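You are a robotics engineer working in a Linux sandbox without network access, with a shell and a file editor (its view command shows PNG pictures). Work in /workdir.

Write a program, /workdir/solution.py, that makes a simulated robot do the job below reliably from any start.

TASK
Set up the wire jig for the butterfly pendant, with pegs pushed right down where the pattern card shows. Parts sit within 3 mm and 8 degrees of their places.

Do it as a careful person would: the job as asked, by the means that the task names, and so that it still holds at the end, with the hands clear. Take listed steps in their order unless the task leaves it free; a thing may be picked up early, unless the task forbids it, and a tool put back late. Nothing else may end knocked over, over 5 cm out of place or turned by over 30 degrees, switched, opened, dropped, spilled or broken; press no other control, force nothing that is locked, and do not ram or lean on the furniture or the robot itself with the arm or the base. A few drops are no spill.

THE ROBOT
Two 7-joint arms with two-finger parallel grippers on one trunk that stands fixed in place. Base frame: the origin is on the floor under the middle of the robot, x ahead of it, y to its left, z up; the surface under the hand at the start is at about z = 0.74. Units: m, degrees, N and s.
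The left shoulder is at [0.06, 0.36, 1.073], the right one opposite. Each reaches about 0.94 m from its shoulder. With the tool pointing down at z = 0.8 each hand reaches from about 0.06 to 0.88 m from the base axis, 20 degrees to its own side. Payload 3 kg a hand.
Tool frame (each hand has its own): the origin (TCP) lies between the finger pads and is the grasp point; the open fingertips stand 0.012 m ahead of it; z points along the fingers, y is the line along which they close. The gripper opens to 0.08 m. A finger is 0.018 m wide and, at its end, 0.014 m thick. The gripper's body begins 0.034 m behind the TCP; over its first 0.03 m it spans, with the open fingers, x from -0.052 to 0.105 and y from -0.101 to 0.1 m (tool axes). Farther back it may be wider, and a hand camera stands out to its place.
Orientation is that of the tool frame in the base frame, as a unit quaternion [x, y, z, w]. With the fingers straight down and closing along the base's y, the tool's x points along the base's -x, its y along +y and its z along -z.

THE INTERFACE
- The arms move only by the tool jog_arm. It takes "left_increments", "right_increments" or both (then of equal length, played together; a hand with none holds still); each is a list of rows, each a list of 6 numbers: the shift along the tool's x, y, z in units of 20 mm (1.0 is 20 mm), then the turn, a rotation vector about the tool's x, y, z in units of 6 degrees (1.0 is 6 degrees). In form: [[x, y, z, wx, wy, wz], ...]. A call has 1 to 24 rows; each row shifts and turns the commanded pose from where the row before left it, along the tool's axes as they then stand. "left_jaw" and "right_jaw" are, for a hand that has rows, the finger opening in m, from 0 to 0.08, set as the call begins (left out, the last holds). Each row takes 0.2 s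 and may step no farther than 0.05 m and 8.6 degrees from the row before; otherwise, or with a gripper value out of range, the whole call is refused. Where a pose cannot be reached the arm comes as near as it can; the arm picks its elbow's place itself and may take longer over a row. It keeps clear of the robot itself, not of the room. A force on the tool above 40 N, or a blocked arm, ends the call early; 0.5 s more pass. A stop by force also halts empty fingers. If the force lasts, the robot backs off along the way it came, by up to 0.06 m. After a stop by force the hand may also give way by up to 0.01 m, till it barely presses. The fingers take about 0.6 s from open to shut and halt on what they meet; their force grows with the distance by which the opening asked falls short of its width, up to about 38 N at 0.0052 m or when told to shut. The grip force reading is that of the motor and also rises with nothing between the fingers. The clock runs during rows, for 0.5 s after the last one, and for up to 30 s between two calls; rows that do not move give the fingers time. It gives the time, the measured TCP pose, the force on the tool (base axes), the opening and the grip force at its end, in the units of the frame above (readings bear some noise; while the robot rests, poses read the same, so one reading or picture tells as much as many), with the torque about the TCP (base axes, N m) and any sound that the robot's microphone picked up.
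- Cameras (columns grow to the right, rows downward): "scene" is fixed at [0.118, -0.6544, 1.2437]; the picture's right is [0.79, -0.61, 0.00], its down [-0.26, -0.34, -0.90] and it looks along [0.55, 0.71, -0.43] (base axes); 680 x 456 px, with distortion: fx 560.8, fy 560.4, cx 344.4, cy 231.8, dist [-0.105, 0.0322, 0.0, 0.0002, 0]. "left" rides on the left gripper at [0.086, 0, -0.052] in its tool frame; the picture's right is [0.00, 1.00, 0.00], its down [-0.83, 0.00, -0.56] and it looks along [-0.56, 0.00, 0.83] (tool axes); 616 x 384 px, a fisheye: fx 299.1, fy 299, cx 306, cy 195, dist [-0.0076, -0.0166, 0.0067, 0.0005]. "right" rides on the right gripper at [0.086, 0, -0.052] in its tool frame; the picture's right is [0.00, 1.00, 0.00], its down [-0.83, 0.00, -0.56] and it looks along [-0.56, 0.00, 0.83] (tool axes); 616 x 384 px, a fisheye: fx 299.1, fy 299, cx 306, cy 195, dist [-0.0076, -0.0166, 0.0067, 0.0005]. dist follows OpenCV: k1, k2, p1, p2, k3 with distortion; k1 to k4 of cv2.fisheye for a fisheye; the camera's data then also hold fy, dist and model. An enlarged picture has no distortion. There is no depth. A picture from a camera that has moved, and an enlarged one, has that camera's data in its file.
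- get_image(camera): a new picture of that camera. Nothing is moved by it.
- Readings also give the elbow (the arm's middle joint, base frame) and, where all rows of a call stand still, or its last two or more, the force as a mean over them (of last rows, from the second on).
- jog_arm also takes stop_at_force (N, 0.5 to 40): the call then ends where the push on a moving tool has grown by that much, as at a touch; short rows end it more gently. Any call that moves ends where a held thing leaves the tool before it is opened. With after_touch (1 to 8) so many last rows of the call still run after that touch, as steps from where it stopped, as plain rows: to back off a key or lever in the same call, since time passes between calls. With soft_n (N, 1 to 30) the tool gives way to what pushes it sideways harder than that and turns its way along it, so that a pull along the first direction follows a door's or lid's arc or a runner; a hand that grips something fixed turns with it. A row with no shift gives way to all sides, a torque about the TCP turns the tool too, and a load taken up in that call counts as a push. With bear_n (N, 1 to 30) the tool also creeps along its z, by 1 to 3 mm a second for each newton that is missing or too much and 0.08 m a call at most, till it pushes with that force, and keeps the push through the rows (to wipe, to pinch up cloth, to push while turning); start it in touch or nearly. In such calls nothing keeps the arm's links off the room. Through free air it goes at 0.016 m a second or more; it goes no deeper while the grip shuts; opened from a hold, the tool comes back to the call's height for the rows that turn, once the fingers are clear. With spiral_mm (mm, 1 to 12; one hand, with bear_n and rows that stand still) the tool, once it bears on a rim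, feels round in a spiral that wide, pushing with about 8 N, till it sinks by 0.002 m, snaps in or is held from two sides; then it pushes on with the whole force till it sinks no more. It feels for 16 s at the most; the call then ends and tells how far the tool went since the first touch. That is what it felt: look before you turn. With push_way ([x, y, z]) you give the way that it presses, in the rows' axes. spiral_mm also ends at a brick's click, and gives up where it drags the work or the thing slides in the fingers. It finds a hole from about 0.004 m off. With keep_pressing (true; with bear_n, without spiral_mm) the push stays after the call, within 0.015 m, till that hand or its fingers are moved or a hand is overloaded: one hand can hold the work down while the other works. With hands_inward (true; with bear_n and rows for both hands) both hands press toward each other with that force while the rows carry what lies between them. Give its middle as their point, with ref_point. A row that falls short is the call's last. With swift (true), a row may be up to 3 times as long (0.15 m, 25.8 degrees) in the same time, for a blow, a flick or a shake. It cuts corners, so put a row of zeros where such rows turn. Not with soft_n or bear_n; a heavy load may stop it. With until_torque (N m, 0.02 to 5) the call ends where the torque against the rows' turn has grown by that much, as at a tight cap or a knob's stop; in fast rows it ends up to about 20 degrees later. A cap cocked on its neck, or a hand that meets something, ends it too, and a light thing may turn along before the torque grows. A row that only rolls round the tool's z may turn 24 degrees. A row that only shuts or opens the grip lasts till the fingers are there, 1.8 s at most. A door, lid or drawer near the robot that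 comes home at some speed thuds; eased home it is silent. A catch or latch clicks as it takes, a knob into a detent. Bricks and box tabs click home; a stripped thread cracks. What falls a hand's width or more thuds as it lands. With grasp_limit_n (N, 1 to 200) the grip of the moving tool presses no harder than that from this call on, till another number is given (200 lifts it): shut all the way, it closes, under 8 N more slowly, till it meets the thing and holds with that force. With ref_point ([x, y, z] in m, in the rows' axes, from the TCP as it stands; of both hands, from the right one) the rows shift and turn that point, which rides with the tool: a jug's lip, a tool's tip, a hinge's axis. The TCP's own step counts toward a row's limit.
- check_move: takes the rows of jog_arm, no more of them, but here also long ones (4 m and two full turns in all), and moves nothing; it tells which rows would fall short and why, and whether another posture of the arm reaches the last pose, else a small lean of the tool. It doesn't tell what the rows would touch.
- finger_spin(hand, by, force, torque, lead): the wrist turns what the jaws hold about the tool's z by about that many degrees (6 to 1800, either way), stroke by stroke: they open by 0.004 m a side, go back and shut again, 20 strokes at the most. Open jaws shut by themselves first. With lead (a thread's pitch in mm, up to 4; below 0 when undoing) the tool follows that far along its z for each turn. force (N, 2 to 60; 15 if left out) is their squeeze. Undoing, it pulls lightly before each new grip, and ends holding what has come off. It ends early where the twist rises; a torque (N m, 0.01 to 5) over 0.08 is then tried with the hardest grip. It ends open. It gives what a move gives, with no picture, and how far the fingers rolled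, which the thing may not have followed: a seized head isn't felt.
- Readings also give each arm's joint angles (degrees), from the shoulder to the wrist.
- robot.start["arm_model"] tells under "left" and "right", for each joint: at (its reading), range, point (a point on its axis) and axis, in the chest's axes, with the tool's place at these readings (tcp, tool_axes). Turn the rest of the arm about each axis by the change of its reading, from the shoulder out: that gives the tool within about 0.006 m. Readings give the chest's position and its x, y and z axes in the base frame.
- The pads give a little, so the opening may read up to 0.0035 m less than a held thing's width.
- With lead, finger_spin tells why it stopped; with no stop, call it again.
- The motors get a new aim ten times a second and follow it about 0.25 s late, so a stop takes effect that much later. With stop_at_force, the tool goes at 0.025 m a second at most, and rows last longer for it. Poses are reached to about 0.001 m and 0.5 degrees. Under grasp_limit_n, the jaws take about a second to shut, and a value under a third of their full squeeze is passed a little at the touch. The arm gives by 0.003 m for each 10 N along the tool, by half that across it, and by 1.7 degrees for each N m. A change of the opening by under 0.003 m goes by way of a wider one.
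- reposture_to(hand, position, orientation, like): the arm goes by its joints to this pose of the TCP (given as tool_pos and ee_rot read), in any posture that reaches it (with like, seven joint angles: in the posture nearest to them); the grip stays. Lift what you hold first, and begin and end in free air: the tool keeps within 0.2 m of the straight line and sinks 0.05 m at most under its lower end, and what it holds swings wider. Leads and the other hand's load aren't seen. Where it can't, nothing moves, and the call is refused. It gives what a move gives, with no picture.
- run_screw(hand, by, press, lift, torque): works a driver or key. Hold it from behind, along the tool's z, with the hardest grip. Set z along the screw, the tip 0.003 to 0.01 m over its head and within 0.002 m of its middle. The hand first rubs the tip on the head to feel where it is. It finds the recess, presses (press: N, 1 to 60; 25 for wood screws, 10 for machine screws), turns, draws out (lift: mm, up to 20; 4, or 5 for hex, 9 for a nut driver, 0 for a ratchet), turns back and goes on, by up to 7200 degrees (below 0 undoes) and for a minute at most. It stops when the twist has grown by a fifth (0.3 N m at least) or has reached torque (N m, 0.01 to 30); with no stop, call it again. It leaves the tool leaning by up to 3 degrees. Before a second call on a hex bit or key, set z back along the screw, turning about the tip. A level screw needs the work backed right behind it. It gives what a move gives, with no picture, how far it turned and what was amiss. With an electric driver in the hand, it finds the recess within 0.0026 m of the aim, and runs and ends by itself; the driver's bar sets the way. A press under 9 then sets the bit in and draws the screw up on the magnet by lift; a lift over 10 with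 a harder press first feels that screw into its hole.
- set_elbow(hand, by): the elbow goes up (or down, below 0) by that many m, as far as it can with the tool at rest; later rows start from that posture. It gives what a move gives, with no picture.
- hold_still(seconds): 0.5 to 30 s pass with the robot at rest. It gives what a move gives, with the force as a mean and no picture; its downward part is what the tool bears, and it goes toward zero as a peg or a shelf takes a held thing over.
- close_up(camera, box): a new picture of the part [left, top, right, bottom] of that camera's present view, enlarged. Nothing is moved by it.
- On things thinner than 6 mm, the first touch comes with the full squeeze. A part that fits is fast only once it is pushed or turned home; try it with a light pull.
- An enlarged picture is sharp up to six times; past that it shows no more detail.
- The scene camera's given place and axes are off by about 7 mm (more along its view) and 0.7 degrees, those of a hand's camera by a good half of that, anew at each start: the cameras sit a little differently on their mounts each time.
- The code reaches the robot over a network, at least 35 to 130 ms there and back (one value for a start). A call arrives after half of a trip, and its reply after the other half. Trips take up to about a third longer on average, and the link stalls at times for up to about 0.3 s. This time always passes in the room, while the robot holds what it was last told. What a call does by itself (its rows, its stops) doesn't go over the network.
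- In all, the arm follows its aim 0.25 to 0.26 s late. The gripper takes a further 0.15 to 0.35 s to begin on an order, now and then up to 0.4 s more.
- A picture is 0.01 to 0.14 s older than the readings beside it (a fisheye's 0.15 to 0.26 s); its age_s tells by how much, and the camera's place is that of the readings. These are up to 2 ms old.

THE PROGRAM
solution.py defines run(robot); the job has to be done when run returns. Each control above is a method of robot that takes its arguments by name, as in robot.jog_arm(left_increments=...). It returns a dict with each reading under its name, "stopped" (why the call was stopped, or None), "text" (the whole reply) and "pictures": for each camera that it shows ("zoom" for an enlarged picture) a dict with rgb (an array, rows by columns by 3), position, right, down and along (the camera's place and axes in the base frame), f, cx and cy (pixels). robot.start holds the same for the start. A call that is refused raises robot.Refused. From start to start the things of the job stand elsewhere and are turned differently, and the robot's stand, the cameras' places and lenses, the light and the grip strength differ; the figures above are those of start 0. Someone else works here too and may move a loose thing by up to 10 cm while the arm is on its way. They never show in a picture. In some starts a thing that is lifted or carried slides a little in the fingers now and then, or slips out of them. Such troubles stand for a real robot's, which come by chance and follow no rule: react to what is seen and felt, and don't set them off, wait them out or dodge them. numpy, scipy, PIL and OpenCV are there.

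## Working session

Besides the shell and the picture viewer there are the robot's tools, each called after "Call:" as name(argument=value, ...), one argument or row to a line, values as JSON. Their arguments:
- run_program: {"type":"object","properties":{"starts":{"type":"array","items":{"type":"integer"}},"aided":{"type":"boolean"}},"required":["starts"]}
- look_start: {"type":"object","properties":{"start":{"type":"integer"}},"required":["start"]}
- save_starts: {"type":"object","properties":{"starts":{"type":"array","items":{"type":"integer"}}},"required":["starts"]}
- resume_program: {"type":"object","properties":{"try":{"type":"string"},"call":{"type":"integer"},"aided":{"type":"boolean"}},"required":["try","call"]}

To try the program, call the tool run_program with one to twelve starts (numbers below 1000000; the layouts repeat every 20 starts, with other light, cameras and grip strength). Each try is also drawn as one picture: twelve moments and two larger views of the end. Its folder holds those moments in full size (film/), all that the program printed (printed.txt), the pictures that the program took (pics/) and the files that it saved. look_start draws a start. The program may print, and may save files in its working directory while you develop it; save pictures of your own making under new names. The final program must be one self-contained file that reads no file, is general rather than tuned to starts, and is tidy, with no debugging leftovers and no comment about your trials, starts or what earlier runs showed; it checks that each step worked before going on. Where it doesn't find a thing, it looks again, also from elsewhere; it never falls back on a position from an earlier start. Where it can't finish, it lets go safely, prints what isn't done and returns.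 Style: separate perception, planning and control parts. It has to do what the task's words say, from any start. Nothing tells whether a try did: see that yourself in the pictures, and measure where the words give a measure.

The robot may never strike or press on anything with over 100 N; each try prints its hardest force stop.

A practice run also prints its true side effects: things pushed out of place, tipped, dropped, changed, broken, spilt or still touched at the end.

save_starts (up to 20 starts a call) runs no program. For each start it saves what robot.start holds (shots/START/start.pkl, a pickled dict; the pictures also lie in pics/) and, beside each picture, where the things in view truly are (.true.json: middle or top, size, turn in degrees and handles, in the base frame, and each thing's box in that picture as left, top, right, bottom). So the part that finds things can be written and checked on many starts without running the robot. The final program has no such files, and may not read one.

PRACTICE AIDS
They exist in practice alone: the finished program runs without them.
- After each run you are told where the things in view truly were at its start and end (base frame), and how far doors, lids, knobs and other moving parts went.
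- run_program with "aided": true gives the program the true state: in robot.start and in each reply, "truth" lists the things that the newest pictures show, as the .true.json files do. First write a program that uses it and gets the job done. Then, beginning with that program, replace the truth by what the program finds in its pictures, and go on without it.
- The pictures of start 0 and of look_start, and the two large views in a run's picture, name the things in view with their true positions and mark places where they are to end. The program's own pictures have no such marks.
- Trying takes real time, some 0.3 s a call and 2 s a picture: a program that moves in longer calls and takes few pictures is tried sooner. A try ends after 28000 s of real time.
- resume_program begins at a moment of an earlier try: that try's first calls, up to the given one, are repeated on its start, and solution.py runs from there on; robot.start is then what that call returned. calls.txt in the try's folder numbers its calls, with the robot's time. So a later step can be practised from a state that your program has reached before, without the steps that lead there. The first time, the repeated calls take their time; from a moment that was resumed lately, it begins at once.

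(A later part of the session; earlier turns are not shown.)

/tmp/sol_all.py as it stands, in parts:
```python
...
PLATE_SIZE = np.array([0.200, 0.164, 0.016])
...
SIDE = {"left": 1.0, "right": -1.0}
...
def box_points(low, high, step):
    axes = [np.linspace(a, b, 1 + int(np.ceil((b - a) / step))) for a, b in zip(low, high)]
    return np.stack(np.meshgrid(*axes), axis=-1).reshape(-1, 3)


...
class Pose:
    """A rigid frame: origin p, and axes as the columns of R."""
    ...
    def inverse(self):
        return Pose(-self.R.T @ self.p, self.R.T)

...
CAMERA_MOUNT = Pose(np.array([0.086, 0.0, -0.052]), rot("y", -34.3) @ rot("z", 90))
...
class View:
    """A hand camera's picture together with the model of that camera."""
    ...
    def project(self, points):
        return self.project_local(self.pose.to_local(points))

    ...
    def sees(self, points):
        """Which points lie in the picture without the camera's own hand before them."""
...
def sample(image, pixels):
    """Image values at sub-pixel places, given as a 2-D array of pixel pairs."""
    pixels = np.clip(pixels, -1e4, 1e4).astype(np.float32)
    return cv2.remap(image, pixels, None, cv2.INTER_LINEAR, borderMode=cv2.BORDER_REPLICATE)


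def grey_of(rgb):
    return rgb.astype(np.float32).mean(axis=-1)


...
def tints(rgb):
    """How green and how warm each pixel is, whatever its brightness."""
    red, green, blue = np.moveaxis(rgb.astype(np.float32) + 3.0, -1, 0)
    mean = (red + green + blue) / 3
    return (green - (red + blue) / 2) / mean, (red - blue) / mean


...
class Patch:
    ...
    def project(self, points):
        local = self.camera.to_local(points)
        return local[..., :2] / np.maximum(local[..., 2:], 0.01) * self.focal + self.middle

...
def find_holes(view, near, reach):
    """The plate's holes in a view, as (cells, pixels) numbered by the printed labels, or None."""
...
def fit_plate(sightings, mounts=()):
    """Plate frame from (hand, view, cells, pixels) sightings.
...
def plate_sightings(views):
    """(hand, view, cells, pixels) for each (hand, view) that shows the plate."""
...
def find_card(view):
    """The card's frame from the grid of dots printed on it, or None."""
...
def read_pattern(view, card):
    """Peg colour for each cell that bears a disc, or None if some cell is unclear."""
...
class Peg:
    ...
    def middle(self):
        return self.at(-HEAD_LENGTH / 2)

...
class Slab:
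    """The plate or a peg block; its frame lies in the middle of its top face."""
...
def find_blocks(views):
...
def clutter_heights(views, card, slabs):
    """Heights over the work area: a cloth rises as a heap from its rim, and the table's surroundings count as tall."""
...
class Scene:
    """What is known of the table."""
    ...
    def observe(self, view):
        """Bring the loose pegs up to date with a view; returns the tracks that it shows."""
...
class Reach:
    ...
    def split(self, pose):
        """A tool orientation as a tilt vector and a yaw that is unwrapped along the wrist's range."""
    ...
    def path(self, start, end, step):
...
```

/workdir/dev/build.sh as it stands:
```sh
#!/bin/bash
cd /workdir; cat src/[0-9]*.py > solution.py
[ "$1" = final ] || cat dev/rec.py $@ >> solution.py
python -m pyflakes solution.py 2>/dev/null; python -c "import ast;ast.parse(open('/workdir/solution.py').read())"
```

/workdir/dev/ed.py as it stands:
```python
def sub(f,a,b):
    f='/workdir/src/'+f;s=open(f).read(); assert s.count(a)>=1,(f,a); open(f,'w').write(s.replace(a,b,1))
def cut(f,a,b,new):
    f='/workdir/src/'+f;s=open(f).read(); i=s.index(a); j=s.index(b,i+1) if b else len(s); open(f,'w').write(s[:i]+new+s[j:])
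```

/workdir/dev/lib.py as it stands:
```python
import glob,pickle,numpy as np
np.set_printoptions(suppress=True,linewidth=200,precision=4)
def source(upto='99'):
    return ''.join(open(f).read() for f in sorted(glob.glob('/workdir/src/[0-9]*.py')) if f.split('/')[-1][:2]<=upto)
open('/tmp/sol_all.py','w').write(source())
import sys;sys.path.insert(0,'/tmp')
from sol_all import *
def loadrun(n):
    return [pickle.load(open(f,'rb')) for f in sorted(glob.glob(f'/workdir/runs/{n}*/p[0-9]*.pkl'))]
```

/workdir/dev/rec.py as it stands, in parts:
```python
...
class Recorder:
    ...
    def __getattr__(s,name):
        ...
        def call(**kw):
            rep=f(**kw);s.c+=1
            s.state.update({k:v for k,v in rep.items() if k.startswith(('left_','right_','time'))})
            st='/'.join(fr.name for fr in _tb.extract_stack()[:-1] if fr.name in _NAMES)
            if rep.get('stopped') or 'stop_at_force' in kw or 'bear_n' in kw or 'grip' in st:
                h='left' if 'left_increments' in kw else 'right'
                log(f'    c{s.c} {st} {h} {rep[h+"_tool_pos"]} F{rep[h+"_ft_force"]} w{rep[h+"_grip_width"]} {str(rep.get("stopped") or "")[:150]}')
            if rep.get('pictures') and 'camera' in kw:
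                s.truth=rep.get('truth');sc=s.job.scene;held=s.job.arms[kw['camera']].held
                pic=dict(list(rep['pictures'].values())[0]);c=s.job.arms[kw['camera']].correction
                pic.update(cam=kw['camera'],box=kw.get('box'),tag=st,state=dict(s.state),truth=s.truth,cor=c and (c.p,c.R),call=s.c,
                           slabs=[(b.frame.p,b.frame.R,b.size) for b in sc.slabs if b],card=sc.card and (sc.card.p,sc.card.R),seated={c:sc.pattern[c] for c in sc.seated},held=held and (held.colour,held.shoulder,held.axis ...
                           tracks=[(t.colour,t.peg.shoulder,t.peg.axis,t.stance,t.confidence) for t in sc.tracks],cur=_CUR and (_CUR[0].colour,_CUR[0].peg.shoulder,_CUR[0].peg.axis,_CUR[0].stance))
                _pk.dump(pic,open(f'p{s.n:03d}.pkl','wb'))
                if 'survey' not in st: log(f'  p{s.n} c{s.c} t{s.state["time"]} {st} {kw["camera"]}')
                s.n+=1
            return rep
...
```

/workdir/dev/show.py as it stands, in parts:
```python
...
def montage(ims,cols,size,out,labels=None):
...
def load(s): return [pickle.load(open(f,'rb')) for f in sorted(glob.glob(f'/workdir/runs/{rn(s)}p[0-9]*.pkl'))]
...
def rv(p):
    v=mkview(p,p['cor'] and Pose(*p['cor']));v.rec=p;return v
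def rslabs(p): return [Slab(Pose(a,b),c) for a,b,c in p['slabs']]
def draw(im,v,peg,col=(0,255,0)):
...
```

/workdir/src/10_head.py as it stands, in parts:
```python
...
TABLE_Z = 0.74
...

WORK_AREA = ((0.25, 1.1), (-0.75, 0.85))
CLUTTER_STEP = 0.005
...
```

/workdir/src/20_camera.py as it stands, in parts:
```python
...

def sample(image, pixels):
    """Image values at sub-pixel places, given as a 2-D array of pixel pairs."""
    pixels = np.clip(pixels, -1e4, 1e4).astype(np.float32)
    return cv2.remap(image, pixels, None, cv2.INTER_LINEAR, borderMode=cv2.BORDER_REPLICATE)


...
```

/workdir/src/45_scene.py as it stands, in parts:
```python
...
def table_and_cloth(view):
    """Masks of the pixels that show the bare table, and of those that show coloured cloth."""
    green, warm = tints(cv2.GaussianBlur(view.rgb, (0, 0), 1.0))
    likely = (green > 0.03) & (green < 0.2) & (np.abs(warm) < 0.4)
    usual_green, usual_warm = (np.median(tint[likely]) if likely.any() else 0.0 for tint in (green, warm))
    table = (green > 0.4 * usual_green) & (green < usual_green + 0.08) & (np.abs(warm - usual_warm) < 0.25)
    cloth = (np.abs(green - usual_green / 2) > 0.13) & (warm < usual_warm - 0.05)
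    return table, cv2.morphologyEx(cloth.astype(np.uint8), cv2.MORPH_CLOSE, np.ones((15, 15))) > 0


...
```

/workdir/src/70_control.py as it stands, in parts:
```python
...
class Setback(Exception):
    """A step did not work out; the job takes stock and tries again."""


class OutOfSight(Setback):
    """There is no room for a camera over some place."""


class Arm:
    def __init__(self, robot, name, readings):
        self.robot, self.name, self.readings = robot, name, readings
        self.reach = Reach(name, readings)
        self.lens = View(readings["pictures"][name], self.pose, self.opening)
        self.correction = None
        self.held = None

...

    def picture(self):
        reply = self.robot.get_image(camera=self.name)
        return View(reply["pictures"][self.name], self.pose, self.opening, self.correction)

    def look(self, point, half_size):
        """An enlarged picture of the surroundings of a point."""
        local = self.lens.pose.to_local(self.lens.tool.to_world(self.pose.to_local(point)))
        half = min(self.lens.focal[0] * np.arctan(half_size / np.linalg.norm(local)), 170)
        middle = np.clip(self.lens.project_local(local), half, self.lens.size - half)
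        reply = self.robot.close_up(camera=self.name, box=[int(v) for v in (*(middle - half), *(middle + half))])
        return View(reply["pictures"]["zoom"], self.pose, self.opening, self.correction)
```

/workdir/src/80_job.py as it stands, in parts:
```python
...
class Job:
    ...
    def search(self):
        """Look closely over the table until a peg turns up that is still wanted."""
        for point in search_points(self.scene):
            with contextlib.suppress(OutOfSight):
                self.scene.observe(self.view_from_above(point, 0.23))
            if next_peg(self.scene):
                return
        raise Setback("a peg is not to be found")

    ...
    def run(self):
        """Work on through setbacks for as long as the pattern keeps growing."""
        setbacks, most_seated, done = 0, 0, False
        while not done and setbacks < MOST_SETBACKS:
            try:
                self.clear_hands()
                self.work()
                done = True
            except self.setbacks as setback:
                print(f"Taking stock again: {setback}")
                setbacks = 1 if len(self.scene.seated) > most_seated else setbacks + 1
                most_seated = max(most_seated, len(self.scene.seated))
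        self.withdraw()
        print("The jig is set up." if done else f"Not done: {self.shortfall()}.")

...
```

View /workdir/runs/015_start851/film.png

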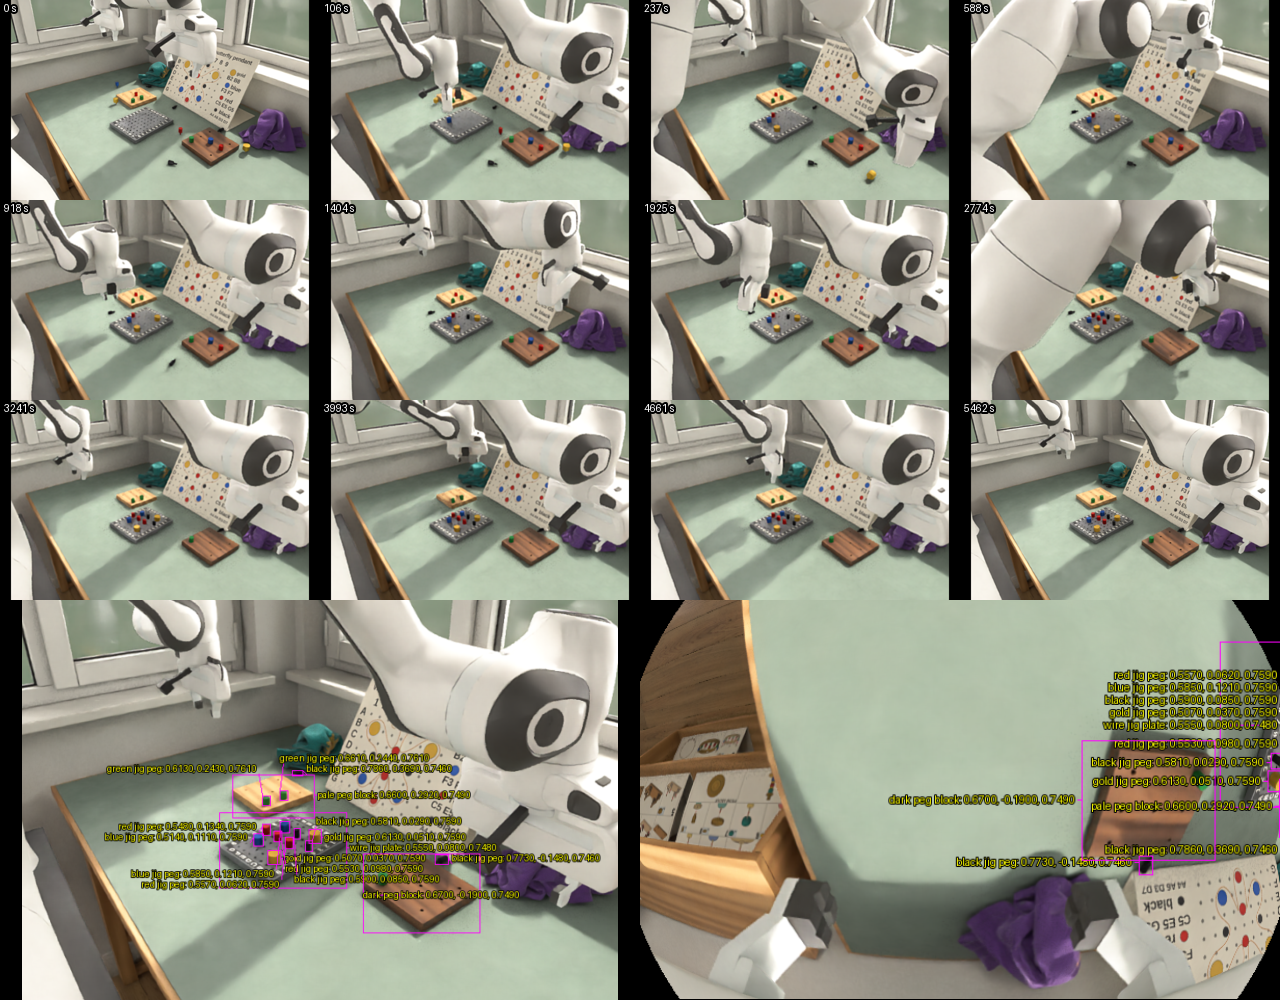

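```bash
cd /workdir/dev; cat ../runs/015_start851/pics/026_zoom.json; echo; cat > replay.py <<'E'
from show import *
import json,os
def pics(run):
    return [f for f in sorted(glob.glob(f'/workdir/runs/{run}/pics/*.png'),key=lambda f:int(os.path.basename(f).split('_')[0])) if not os.path.basename(f).startswith('000')]
def pv(f,cor=None,opening=0.08):
    d=json.load(open(f[:-4]+'.json'));d['rgb']=cv2.imread(f)[...,::-1]
    v=View(d,None,opening,cor);v.tool=v.stated@CAMERA_MOUNT.inverse();v.name=os.path.basename(f)[:-4];return v
def first_survey(run):
    F=pics(run);V=[pv(f) for f in F[:22]]
    views=[('left' if k<4 else 'right',V[k]) for k in range(8)]
    S=plate_sightings(views);frame=fit_plate(S)[0]
    k=8;hand='left';last=int(V[8].name[:3])
    zs=[]
    while 'zoom' in V[k].name: zs.append(V[k]);k+=1
    for j,v in enumerate(zs):
        h=find_holes(v,frame.p,0.14)
        if h:S.append(('left' if j<len(zs)/2 else 'right',v,*h))
    frame,cor,err=fit_plate(S,['left','right'])
    for h,v in views+[('right',V[k]),('right',V[k+1])]: v.pose=v.stated@cor[h]
    sc=Scene();sc.plate=Slab(frame,PLATE_SIZE);sc.card=find_card(V[k+1]);sc.pattern=read_pattern(V[k+1],sc.card)
    vs=[v for _,v in views];sc.blocks=find_blocks(vs)
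    sc.heights=clutter_heights(vs+[V[k]],sc.card,sc.slabs)
    for v in vs: sc.observe(v)
    return sc,vs,V[k],cor,err
if __name__=='__main__':
    sc,vs,cv_,cor,err=first_survey(sys.argv[1])
    print(np.round(err,2),len(sc.blocks),[b.frame.p for b in sc.blocks])
    for t in sc.tracks: print(t.colour,t.peg.middle.round(3),t.stance,round(t.confidence,1))
    h=np.clip(sc.heights*1500+60*(sc.heights>0),0,255)[::-1,::-1]
    montage([v.rgb for v in vs]+[h],3,560,'v1.png')
E
python replay.py 015_start851
```

```text
{"position": [0.5657, 0.1521, 0.9402], "right": [0.9862, -0.1655, 0.0039], "down": [-0.1389, -0.8141, 0.564], "along": [-0.0902, -0.5567, -0.8258], "f": 390.4, "cx": 325.1, "cy": 366.7, "age_s": 0.175}
[0.52 0.42 0.23 0.78 0.26 0.55 0.44 0.49 0.61 0.83 0.51] 0 []
gold [0.556 0.306 0.761] ('on its pin', 0.74) 2.0
blue [0.651 0.472 0.761] ('on its pin', 0.74) 2.6
black [0.794 0.459 0.746] ('lying', 0.74) 0.6
black [0.79  0.365 0.746] ('lying', 0.74) 2.6
black [0.576 0.321 0.746] ('lying', 0.74) 0.5
black [0.747 0.104 0.746] ('lying', 0.74) 3.8
red [ 0.635 -0.067  0.761] ('on its pin', 0.74) 4.2
black [ 0.776 -0.149  0.746] ('lying', 0.74) 3.5
black [0.576 0.342 0.746] ('lying', 0.74) 0.6
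black [ 0.501 -0.175  0.746] ('lying', 0.74) 2.7
gold [ 0.745 -0.289  0.761] ('on its pin', 0.74) 2.9
```

View /workdir/dev/v1.png

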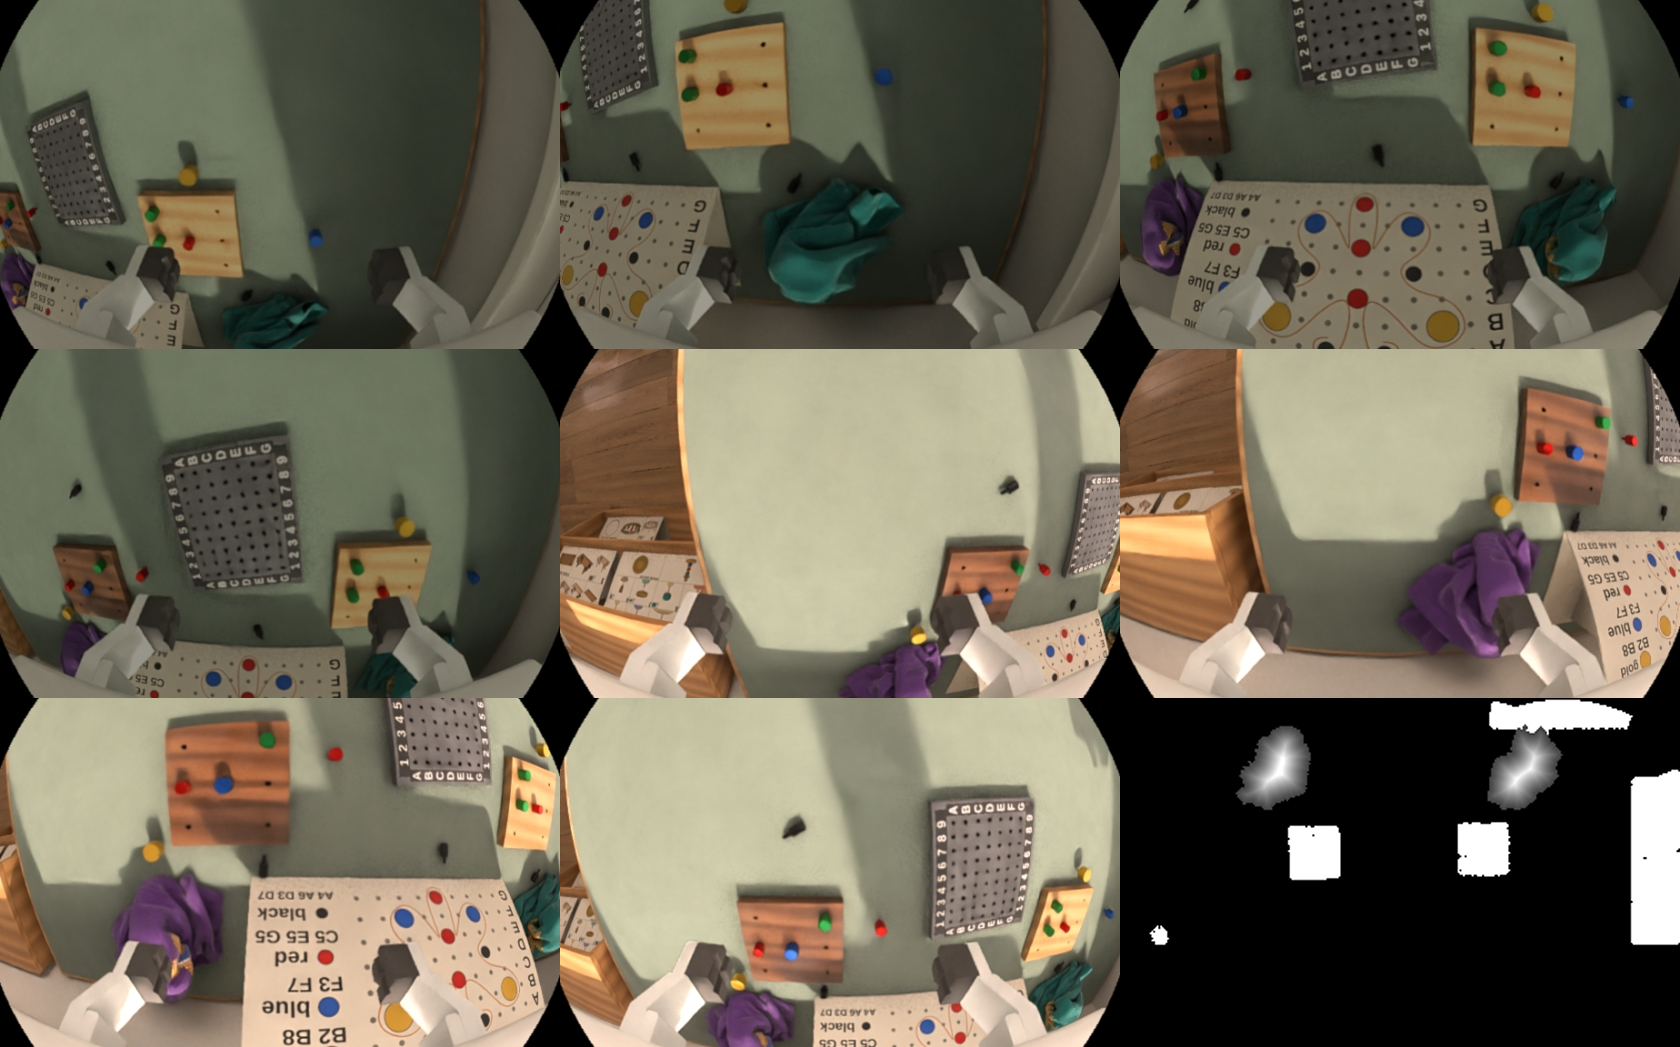

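Call:
save_starts(
  starts=[1000,1001,1002,1003,1004,1005,1006,1007,1008,1009,1010,1011,1012,1013,1014,1015,1016,1017,1018,1019],
)

```text
shots/1000: start.pkl, pics/000_scene.true.json, pics/000_right.true.json, pics/000_left.true.json
shots/1001: start.pkl, pics/000_scene.true.json, pics/000_right.true.json, pics/000_left.true.json
shots/1002: start.pkl, pics/000_scene.true.json, pics/000_right.true.json, pics/000_left.true.json
shots/1003: start.pkl, pics/000_scene.true.json, pics/000_right.true.json, pics/000_left.true.json
shots/1004: start.pkl, pics/000_scene.true.json, pics/000_right.true.json, pics/000_left.true.json
shots/1005: start.pkl, pics/000_scene.true.json, pics/000_right.true.json, pics/000_left.true.json
shots/1006: start.pkl, pics/000_scene.true.json, pics/000_right.true.json, pics/000_left.true.json
shots/1007: start.pkl, pics/000_scene.true.json, pics/000_right.true.json, pics/000_left.true.json
shots/1008: start.pkl, pics/000_scene.true.json, pics/000_right.true.json, pics/000_left.true.json
shots/1009: start.pkl, pics/000_scene.true.json, pics/000_right.true.json, pics/000_left.true.json
shots/1010: start.pkl, pics/000_scene.true.json, pics/000_right.true.json, pics/000_left.true.json
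shots/1011: start.pkl, pics/000_scene.true.json, pics/000_right.true.json, pics/000_left.true.json
shots/1012: start.pkl, pics/000_scene.true.json, pics/000_right.true.json, pics/000_left.true.json
shots/1013: start.pkl, pics/000_scene.true.json, pics/000_right.true.json, pics/000_left.true.json
shots/1014: start.pkl, pics/000_scene.true.json, pics/000_right.true.json, pics/000_left.true.json
shots/1015: start.pkl, pics/000_scene.true.json, pics/000_right.true.json, pics/000_left.true.json
shots/1016: start.pkl, pics/000_scene.true.json, pics/000_right.true.json, pics/000_left.true.json
shots/1017: start.pkl, pics/000_scene.true.json, pics/000_right.true.json, pics/000_left.true.json
shots/1018: start.pkl, pics/000_scene.true.json, pics/000_right.true.json, pics/000_left.true.json
shots/1019: start.pkl, pics/000_scene.true.json, pics/000_right.true.json, pics/000_left.true.json
```

Call:
save_starts(
  starts=[1020,1021,1022,1023,1024,1025,1026,1027,1028,1029,1030,1031,1032,1033,1034,1035,1036,1037,1038,1039],
)

```text
shots/1020: start.pkl, pics/000_scene.true.json, pics/000_right.true.json, pics/000_left.true.json
shots/1021: start.pkl, pics/000_scene.true.json, pics/000_right.true.json, pics/000_left.true.json
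shots/1022: start.pkl, pics/000_scene.true.json, pics/000_right.true.json, pics/000_left.true.json
shots/1023: start.pkl, pics/000_scene.true.json, pics/000_right.true.json, pics/000_left.true.json
shots/1024: start.pkl, pics/000_scene.true.json, pics/000_right.true.json, pics/000_left.true.json
shots/1025: start.pkl, pics/000_scene.true.json, pics/000_right.true.json, pics/000_left.true.json
shots/1026: start.pkl, pics/000_scene.true.json, pics/000_right.true.json, pics/000_left.true.json
shots/1027: start.pkl, pics/000_scene.true.json, pics/000_right.true.json, pics/000_left.true.json
shots/1028: start.pkl, pics/000_scene.true.json, pics/000_right.true.json, pics/000_left.true.json
shots/1029: start.pkl, pics/000_scene.true.json, pics/000_right.true.json, pics/000_left.true.json
shots/1030: start.pkl, pics/000_scene.true.json, pics/000_right.true.json, pics/000_left.true.json
shots/1031: start.pkl, pics/000_scene.true.json, pics/000_right.true.json, pics/000_left.true.json
shots/1032: start.pkl, pics/000_scene.true.json, pics/000_right.true.json, pics/000_left.true.json
shots/1033: start.pkl, pics/000_scene.true.json, pics/000_right.true.json, pics/000_left.true.json
shots/1034: start.pkl, pics/000_scene.true.json, pics/000_right.true.json, pics/000_left.true.json
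shots/1035: start.pkl, pics/000_scene.true.json, pics/000_right.true.json, pics/000_left.true.json
shots/1036: start.pkl, pics/000_scene.true.json, pics/000_right.true.json, pics/000_left.true.json
shots/1037: start.pkl, pics/000_scene.true.json, pics/000_right.true.json, pics/000_left.true.json
shots/1038: start.pkl, pics/000_scene.true.json, pics/000_right.true.json, pics/000_left.true.json
shots/1039: start.pkl, pics/000_scene.true.json, pics/000_right.true.json, pics/000_left.true.json
```

Call:
save_starts(
  starts=[1040,1041,1042,1043,1044,1045,1046,1047,1048,1049,1050,1051,1052,1053,1054,1055,1056,1057,1058,1059],
)

```text
shots/1040: start.pkl, pics/000_scene.true.json, pics/000_right.true.json, pics/000_left.true.json
shots/1041: start.pkl, pics/000_scene.true.json, pics/000_right.true.json, pics/000_left.true.json
shots/1042: start.pkl, pics/000_scene.true.json, pics/000_right.true.json, pics/000_left.true.json
shots/1043: start.pkl, pics/000_scene.true.json, pics/000_right.true.json, pics/000_left.true.json
shots/1044: start.pkl, pics/000_scene.true.json, pics/000_right.true.json, pics/000_left.true.json
shots/1045: start.pkl, pics/000_scene.true.json, pics/000_right.true.json, pics/000_left.true.json
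shots/1046: start.pkl, pics/000_scene.true.json, pics/000_right.true.json, pics/000_left.true.json
shots/1047: start.pkl, pics/000_scene.true.json, pics/000_right.true.json, pics/000_left.true.json
shots/1048: start.pkl, pics/000_scene.true.json, pics/000_right.true.json, pics/000_left.true.json
shots/1049: start.pkl, pics/000_scene.true.json, pics/000_right.true.json, pics/000_left.true.json
shots/1050: start.pkl, pics/000_scene.true.json, pics/000_right.true.json, pics/000_left.true.json
shots/1051: start.pkl, pics/000_scene.true.json, pics/000_right.true.json, pics/000_left.true.json
shots/1052: start.pkl, pics/000_scene.true.json, pics/000_right.true.json, pics/000_left.true.json
shots/1053: start.pkl, pics/000_scene.true.json, pics/000_right.true.json, pics/000_left.true.json
shots/1054: start.pkl, pics/000_scene.true.json, pics/000_right.true.json, pics/000_left.true.json
shots/1055: start.pkl, pics/000_scene.true.json, pics/000_right.true.json, pics/000_left.true.json
shots/1056: start.pkl, pics/000_scene.true.json, pics/000_right.true.json, pics/000_left.true.json
shots/1057: start.pkl, pics/000_scene.true.json, pics/000_right.true.json, pics/000_left.true.json
shots/1058: start.pkl, pics/000_scene.true.json, pics/000_right.true.json, pics/000_left.true.json
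shots/1059: start.pkl, pics/000_scene.true.json, pics/000_right.true.json, pics/000_left.true.json
```

Call:
save_starts(
  starts=[1060,1061,1062,1063,1064,1065,1066,1067,1068,1069,1070,1071,1072,1073,1074,1075,1076,1077,1078,1079],
)

```text
shots/1060: start.pkl, pics/000_scene.true.json, pics/000_right.true.json, pics/000_left.true.json
shots/1061: start.pkl, pics/000_scene.true.json, pics/000_right.true.json, pics/000_left.true.json
shots/1062: start.pkl, pics/000_scene.true.json, pics/000_right.true.json, pics/000_left.true.json
shots/1063: start.pkl, pics/000_scene.true.json, pics/000_right.true.json, pics/000_left.true.json
shots/1064: start.pkl, pics/000_scene.true.json, pics/000_right.true.json, pics/000_left.true.json
shots/1065: start.pkl, pics/000_scene.true.json, pics/000_right.true.json, pics/000_left.true.json
shots/1066: start.pkl, pics/000_scene.true.json, pics/000_right.true.json, pics/000_left.true.json
shots/1067: start.pkl, pics/000_scene.true.json, pics/000_right.true.json, pics/000_left.true.json
shots/1068: start.pkl, pics/000_scene.true.json, pics/000_right.true.json, pics/000_left.true.json
shots/1069: start.pkl, pics/000_scene.true.json, pics/000_right.true.json, pics/000_left.true.json
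shots/1070: start.pkl, pics/000_scene.true.json, pics/000_right.true.json, pics/000_left.true.json
shots/1071: start.pkl, pics/000_scene.true.json, pics/000_right.true.json, pics/000_left.true.json
shots/1072: start.pkl, pics/000_scene.true.json, pics/000_right.true.json, pics/000_left.true.json
shots/1073: start.pkl, pics/000_scene.true.json, pics/000_right.true.json, pics/000_left.true.json
shots/1074: start.pkl, pics/000_scene.true.json, pics/000_right.true.json, pics/000_left.true.json
shots/1075: start.pkl, pics/000_scene.true.json, pics/000_right.true.json, pics/000_left.true.json
shots/1076: start.pkl, pics/000_scene.true.json, pics/000_right.true.json, pics/000_left.true.json
shots/1077: start.pkl, pics/000_scene.true.json, pics/000_right.true.json, pics/000_left.true.json
shots/1078: start.pkl, pics/000_scene.true.json, pics/000_right.true.json, pics/000_left.true.json
shots/1079: start.pkl, pics/000_scene.true.json, pics/000_right.true.json, pics/000_left.true.json
```

Call:
save_starts(
  starts=[1080,1081,1082,1083,1084,1085,1086,1087,1088,1089,1090,1091,1092,1093,1094,1095,1096,1097,1098,851],
)

```text
shots/1080: start.pkl, pics/000_scene.true.json, pics/000_right.true.json, pics/000_left.true.json
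shots/1081: start.pkl, pics/000_scene.true.json, pics/000_right.true.json, pics/000_left.true.json
shots/1082: start.pkl, pics/000_scene.true.json, pics/000_right.true.json, pics/000_left.true.json
shots/1083: start.pkl, pics/000_scene.true.json, pics/000_right.true.json, pics/000_left.true.json
shots/1084: start.pkl, pics/000_scene.true.json, pics/000_right.true.json, pics/000_left.true.json
shots/1085: start.pkl, pics/000_scene.true.json, pics/000_right.true.json, pics/000_left.true.json
shots/1086: start.pkl, pics/000_scene.true.json, pics/000_right.true.json, pics/000_left.true.json
shots/1087: start.pkl, pics/000_scene.true.json, pics/000_right.true.json, pics/000_left.true.json
shots/1088: start.pkl, pics/000_scene.true.json, pics/000_right.true.json, pics/000_left.true.json
shots/1089: start.pkl, pics/000_scene.true.json, pics/000_right.true.json, pics/000_left.true.json
shots/1090: start.pkl, pics/000_scene.true.json, pics/000_right.true.json, pics/000_left.true.json
shots/1091: start.pkl, pics/000_scene.true.json, pics/000_right.true.json, pics/000_left.true.json
shots/1092: start.pkl, pics/000_scene.true.json, pics/000_right.true.json, pics/000_left.true.json
shots/1093: start.pkl, pics/000_scene.true.json, pics/000_right.true.json, pics/000_left.true.json
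shots/1094: start.pkl, pics/000_scene.true.json, pics/000_right.true.json, pics/000_left.true.json
shots/1095: start.pkl, pics/000_scene.true.json, pics/000_right.true.json, pics/000_left.true.json
shots/1096: start.pkl, pics/000_scene.true.json, pics/000_right.true.json, pics/000_left.true.json
shots/1097: start.pkl, pics/000_scene.true.json, pics/000_right.true.json, pics/000_left.true.json
shots/1098: start.pkl, pics/000_scene.true.json, pics/000_right.true.json, pics/000_left.true.json
shots/851: start.pkl, pics/000_scene.true.json, pics/000_right.true.json, pics/000_left.true.json
```

```bash
cd /workdir/dev; cat > t_cast.py <<'E'
from show import *
import os
R=[]
for d in sorted(glob.glob('/workdir/shots/*'),key=lambda d:int(os.path.basename(d))):
    s=int(os.path.basename(d));st=pickle.load(open(d+'/start.pkl','rb'))
    for h in SIDE:
        v=View(st['pictures'][h],Pose(np.array(st[h+'_tool_pos']),Rotation.from_quat(st[h+'_ee_rot']).as_matrix()),0.08)
        pts=box_points((0.35,-0.4,0.74),(0.75,0.4,0.74),0.005);pts=pts[v.sees(pts)]
        c=sample(v.rgb,v.project(pts)[None])[0]
        g,w=tints(c);b=c[:,1]
        tb=np.abs(g-np.median(g))<0.03
        R.append((s,h=='left',np.median(g),np.median(w),*np.percentile(b[tb],[5,50,95]),np.median(w[tb&(b<np.percentile(b[tb],15))]),np.median(w[tb&(b>np.percentile(b[tb],85))]),v.rgb))
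A=np.array([r[:-1] for r in R],float)
for nm,m in (('0-19',A[:,0]<20),('new',A[:,0]>=1000),('851',A[:,0]==851)):
    print(nm);print(np.percentile(A[m][:,2:],[0,5,25,50,75,95,100],axis=0).round(3))
idx=[A[:,2].argmin(),A[:,2].argmax(),A[:,3].argmin(),A[:,3].argmax(),*A[:,6].argsort()[:2],*A[:,6].argsort()[-2:],*A[:,4].argsort()[:2],*A[:,4].argsort()[-2:]]
montage([R[i][-1] for i in idx],4,420,'v1.png',[f'{R[i][0]} {R[i][1]}' for i in idx])
pickle.dump(A,open('cast.pkl','wb'))
E
python t_cast.py
```

```text
0-19
[[  0.062  -0.181  78.    117.    143.     -0.174  -0.192]
 [  0.066  -0.124  85.95  130.45  143.95   -0.123  -0.126]
 [  0.073  -0.084  98.5   144.25  161.75   -0.08   -0.091]
 [  0.08   -0.047 109.4   154.5   175.     -0.054  -0.048]
 [  0.088  -0.005 119.    163.25  187.5    -0.008  -0.007]
 [  0.099   0.033 132.207 179.2   212.05    0.02    0.036]
 [  0.112   0.05  145.    195.    216.2     0.053   0.049]]
new
[[  0.007  -0.233  61.6    96.    113.     -0.237  -0.232]
 [  0.048  -0.164  78.85  118.85  146.     -0.158  -0.167]
 [  0.065  -0.08   97.    142.    164.     -0.075  -0.081]
 [  0.076  -0.028 109.5   154.    179.     -0.031  -0.029]
 [  0.088   0.013 121.    167.    195.75    0.01    0.015]
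 [  0.102   0.07  141.15  189.    219.3     0.07    0.103]
 [  0.108   0.208 178.    216.    254.      0.179   0.627]]
851
[[  0.072   0.136  57.    102.    114.      0.14    0.131]
 [  0.075   0.139  59.15  106.1   118.3     0.143   0.133]
 [  0.087   0.148  67.75  122.5   135.5     0.152   0.144]
 [  0.102   0.16   78.5   143.    157.      0.163   0.156]
 [  0.117   0.172  89.25  163.5   178.5     0.174   0.169]
 [  0.128   0.181  97.85  179.9   195.7     0.183   0.179]
 [  0.131   0.184 100.    184.    200.      0.185   0.182]]
```

View /workdir/dev/v1.png

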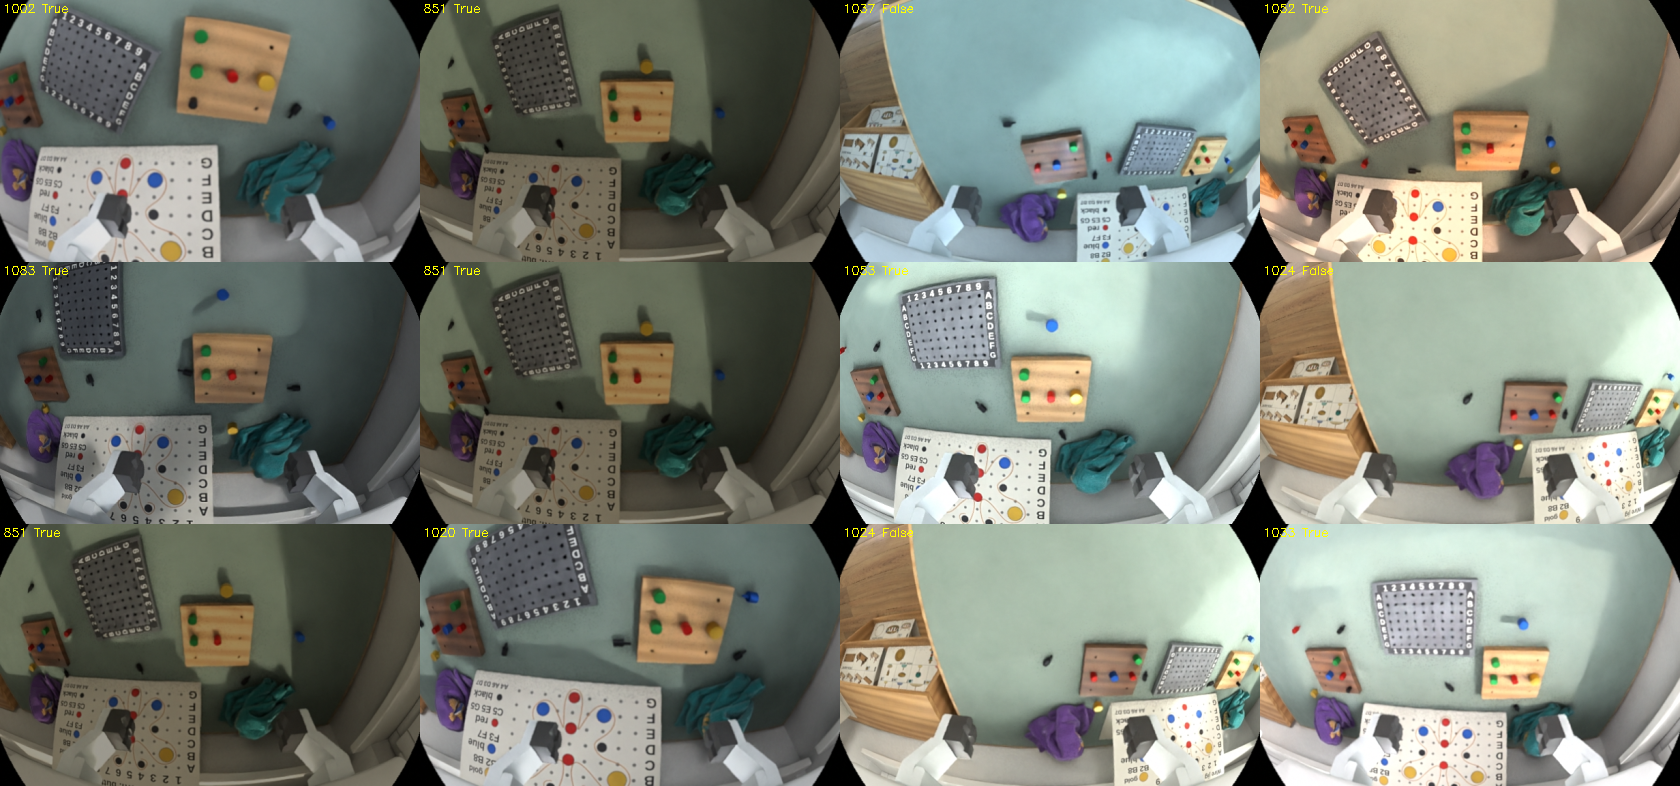

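```bash
cd /workdir/dev; python - <<'E'
from ed import *
sub('10_head.py','WORK_AREA = ','TABLE_TINT, TABLE_BRIGHTNESS = np.array([0.95, 1.053, 0.997]), 160.0\nWORK_AREA = ')
sub('20_camera.py','def sample(image','''def colour_balance(view):
    """Look-up table that frees a camera of its colour cast and dimness, from a view of the table."""
    points = box_points((0.35, -0.4, TABLE_Z), (0.7, 0.4, TABLE_Z), 0.005)
    colours = sample(view.rgb, view.project(points[view.sees(points)])[None])[0] + 1.0
    colours = colours[colours.max(axis=1) < 250]
    brightness = colours.mean(axis=1, keepdims=True)
    gains = TABLE_TINT / np.median(colours / brightness, axis=0)
    gains *= np.clip(TABLE_BRIGHTNESS / np.percentile(brightness, 90), 1.0, 1.4)
    curves = [np.interp(np.arange(256), (0, 240, 255), (0, 240 * gain, 255 * max(gain, 1))) for gain in gains]
    return np.clip(np.dstack(curves).round(), 0, 255).astype(np.uint8)


def sample(image''')
sub('70_control.py','        self.correction = None\n','        self.balance = colour_balance(self.lens)\n        self.correction = None\n')
sub('70_control.py','''    def picture(self):
        reply = self.robot.get_image(camera=self.name)
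        return View(reply["pictures"][self.name], self.pose, self.opening, self.correction)
''','''    def _view(self, picture):
        view = View(picture, self.pose, self.opening, self.correction)
        view.rgb = cv2.LUT(view.rgb, self.balance)
        return view

    def picture(self):
        return self._view(self.robot.get_image(camera=self.name)["pictures"][self.name])
''')
sub('70_control.py','return View(reply["pictures"]["zoom"], self.pose, self.opening, self.correction)','return self._view(reply["pictures"]["zoom"])')
E
cat > t_wb.py <<'E'
from show import *
import os
def lens(s,h):
    st=pickle.load(open(f'/workdir/shots/{s}/start.pkl','rb'))
    return View(st['pictures'][h],Pose(np.array(st[h+'_tool_pos']),Rotation.from_quat(st[h+'_ee_rot']).as_matrix()),0.08)
if __name__=='__main__':
    G=np.array([[s,*colour_balance(lens(s,h))[0,100]/100] for s in [*range(20),*range(1000,1099)] for h in SIDE])
    for m in (G[:,0]<20,G[:,0]>20): print(np.percentile(G[m][:,1:],[0,5,25,50,75,95,100],axis=0).T)
    L=[(1002,'left'),(851,'left'),(1037,'right'),(1052,'left'),(1083,'left'),(851,'right'),(1053,'left'),(1024,'right')]
    montage([cv2.LUT(lens(*k).rgb,colour_balance(lens(*k))) for k in L],4,420,'v1.png',L)
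E
python t_wb.py
```

```text
[[0.95   0.96   0.9875 1.01   1.04   1.202  1.26  ]
 [0.98   0.99   1.     1.     1.03   1.1705 1.19  ]
 [0.96   0.9695 0.9875 1.01   1.04   1.1805 1.22  ]]
[[0.88   0.94   0.97   1.     1.0475 1.19   1.54  ]
 [0.98   0.99   1.     1.01   1.03   1.193  1.39  ]
 [0.92   0.95   0.99   1.02   1.06   1.18   1.44  ]]
```

View /workdir/dev/v1.png

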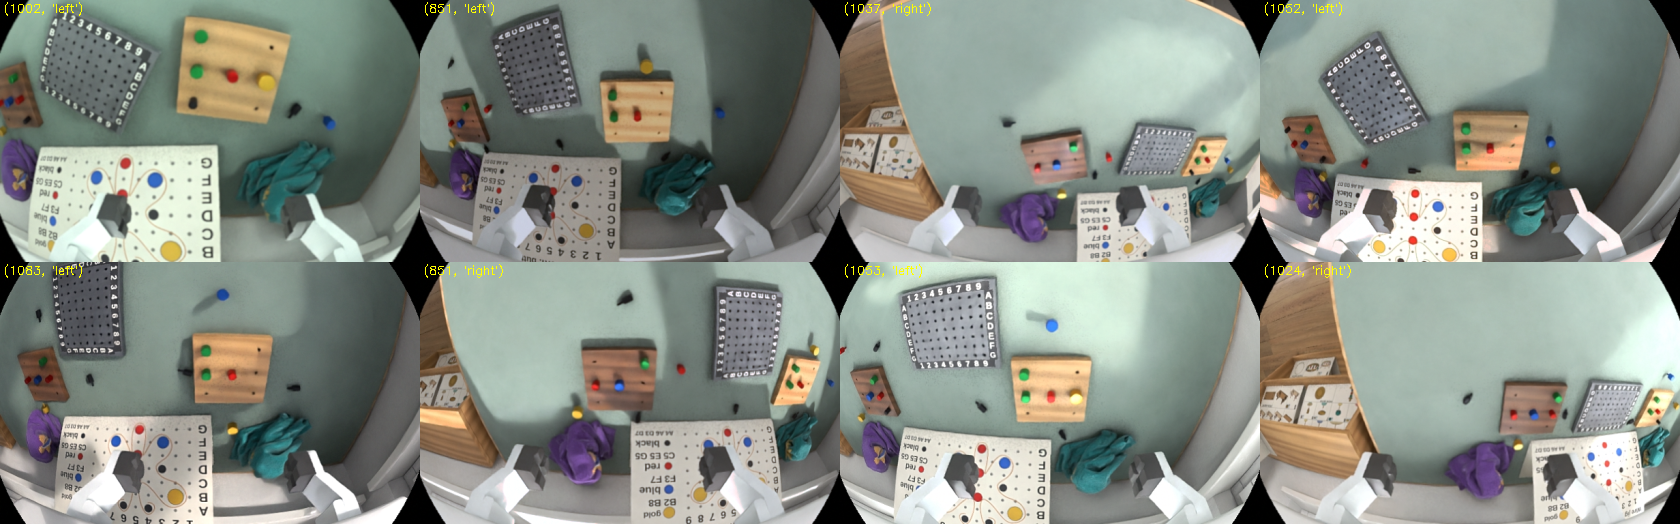

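```bash
cd /workdir/dev; python - <<'E'
from ed import *
sub('20_camera.py','box_points((0.35, -0.4, TABLE_Z), (0.7, 0.4, TABLE_Z), 0.005)','box_points((0.3, -0.5, TABLE_Z), (0.7, 0.6, TABLE_Z), 0.005)')
sub('20_camera.py','''    brightness = colours''','''    colours = colours[tints(colours)[0] >= np.median(tints(colours)[0])]
    brightness = colours''')
sub('10_head.py','np.array([0.95, 1.053, 0.997]), 160.0','np.array([0.948, 1.057, 0.995]), 155.0')
sub('45_scene.py','''    cloth = (np.abs(green''','''    table |= view.rgb.min(axis=-1) > 220
    cloth = (np.abs(green''')
sub('45_scene.py','"""Masks of the pixels that show the bare table, and of those that show coloured cloth."""','"""Masks of the pixels that show the bare table, glare on it included, and of those that show coloured cloth."""')
sub('70_control.py','''    """A step did not work out; the job takes stock and tries again."""
''','''    """A step did not work out; the job takes stock and tries again."""
    weight = 1


class PegMissing(Setback):
    """A search of the whole table turned up no peg that can be picked."""
    weight = 4
''')
sub('80_job.py','''        raise Setback("a peg is not to be found")''','''        self.scene.tried.clear()
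        raise PegMissing("a peg is not to be found or cannot be reached")''')
sub('80_job.py','''                setbacks = 1 if len(self.scene.seated) > most_seated else setbacks + 1
                most_seated = max(most_seated, len(self.scene.seated))
''','''                if len(self.scene.seated) > most_seated:
                    setbacks, most_seated = 0, len(self.scene.seated)
                setbacks += getattr(setback, "weight", 1)
''')
E
python t_wb.py
python - <<'E'
s=open('/workdir/dev/replay.py').read()
s=s.replace("    views=[('left'","""    bal={h:colour_balance(pv(f'/workdir/runs/{run}/pics/000_{h}.png')) for h in SIDE}
    nz=0
    while 'zoom' in V[8+nz].name: nz+=1
    for k,v in enumerate(V): v.rgb=cv2.LUT(v.rgb,bal['left' if k<4 or 8<=k<8+nz/2 else 'right'])
    views=[('left'""",1)
open('/workdir/dev/replay.py','w').write(s)
s=open('/workdir/dev/rec.py').read()
s=s.replace("pic.update(cam=","pic.update(lut=s.job.arms[kw['camera']].balance,heights=sc.heights.astype(np.float16),cam=",1)
open('/workdir/dev/rec.py','w').write(s)
s=open('/workdir/dev/show.py').read()
s=s.replace("v.rec=p;return v\ndef rslabs","v.rec=p\n    if 'lut' in p: v.rgb=cv2.LUT(v.rgb,p['lut'])\n    return v\ndef rslabs",1)
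open('/workdir/dev/show.py','w').write(s)
E
cp v1.png v2.png; python replay.py 015_start851
```

```text
[[0.97   0.97   0.9975 1.025  1.065  1.183  1.27  ]
 [0.99   0.99   1.     1.     1.035  1.16   1.17  ]
 [0.96   0.96   0.98   1.02   1.0625 1.1805 1.19  ]]
[[0.9    0.94   0.98   1.01   1.05   1.2215 1.53  ]
 [0.98   0.99   1.     1.01   1.0275 1.17   1.39  ]
 [0.92   0.95   1.     1.02   1.06   1.19   1.4   ]]
[0.52 0.42 0.24 0.78 0.26 0.55 0.44 0.49 0.61 0.83 0.52] 2 [array([ 0.6689, -0.1901,  0.758 ]), array([0.6589, 0.2915, 0.758 ])]
gold [0.556 0.307 0.761] ('on its pin', 0.74) 1.9
blue [0.651 0.472 0.761] ('on its pin', 0.74) 2.9
green [0.613 0.242 0.767] ('seated', np.float64(0.758)) 2.9
red [0.659 0.292 0.767] ('seated', np.float64(0.758)) 2.6
black [0.794 0.46  0.746] ('lying', 0.74) 0.5
black [0.79  0.365 0.746] ('lying', 0.74) 2.7
green [0.661 0.244 0.767] ('seated', np.float64(0.758)) 2.2
black [0.747 0.104 0.746] ('lying', 0.74) 3.8
blue [ 0.669 -0.19   0.767] ('seated', np.float64(0.758)) 2.6
green [ 0.621 -0.141  0.767] ('seated', np.float64(0.758)) 5.5
red [ 0.635 -0.067  0.761] ('on its pin', 0.74) 3.9
red [ 0.669 -0.237  0.767] ('seated', np.float64(0.758)) 3.7
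black [ 0.777 -0.149  0.746] ('lying', 0.74) 3.5
black [ 0.501 -0.175  0.746] ('lying', 0.74) 2.7
gold [ 0.746 -0.288  0.761] ('on its pin', 0.74) 2.8
```

```bash
cd /workdir/dev; python - <<'E'
from t_wb import *
R=[]
for s in [*range(20),*range(1000,1099)]:
    for h in SIDE:
        v=lens(s,h);g=grey_of(v.rgb)
        hi=g-cv2.GaussianBlur(g,(0,0),1.0);lo=cv2.GaussianBlur(g,(0,0),2)-cv2.GaussianBlur(g,(0,0),4)
        m=(slice(200,380),slice(120,500))
        sharp=np.percentile(np.abs(hi[m]),98)/np.percentile(np.abs(lo[m]),98)
        a=np.abs(hi[10:150,150:450]/g[10:150,150:450]);noise=a[a<np.percentile(a,70)].mean()*1000
        R.append((s,h=='left',sharp,noise,v.focal[0]))
R=np.array(R)
print(np.percentile(R[:40,2:],[0,50,100],axis=0));print(R[R[:,2].argsort()[:6]]);print(R[R[:,3].argsort()[-6:]]);print(R[:,4].min(),R[:,4].max())
E
./build.sh dev/short.py; cat short.py
```

```text
[[  0.4509   1.7332 299.1   ]
 [  0.695    2.2686 299.1   ]
 [  1.1794   4.9689 299.1   ]]
[[1078.        1.        0.4014    1.7929  299.1   ]
 [  19.        0.        0.4509    1.8584  299.1   ]
 [1085.        0.        0.4534    2.0211  299.1   ]
 [  17.        0.        0.4593    1.7896  299.1   ]
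 [1015.        0.        0.4764    1.8184  299.1   ]
 [1061.        0.        0.4858    1.703   299.1   ]]
[[  14.        1.        0.7499    4.9689  299.1   ]
 [1022.        1.        0.8638    5.506   299.1   ]
 [1041.        1.        0.9468    5.5148  299.1   ]
 [1047.        1.        1.1411    5.6192  299.1   ]
 [1008.        1.        0.7404    6.3405  299.1   ]
 [1088.        1.        0.8092    6.7881  299.1   ]]
299.1 299.1
MOST_SETBACKS=5
<stdin>:9: RuntimeWarning: divide by zero encountered in divide
```

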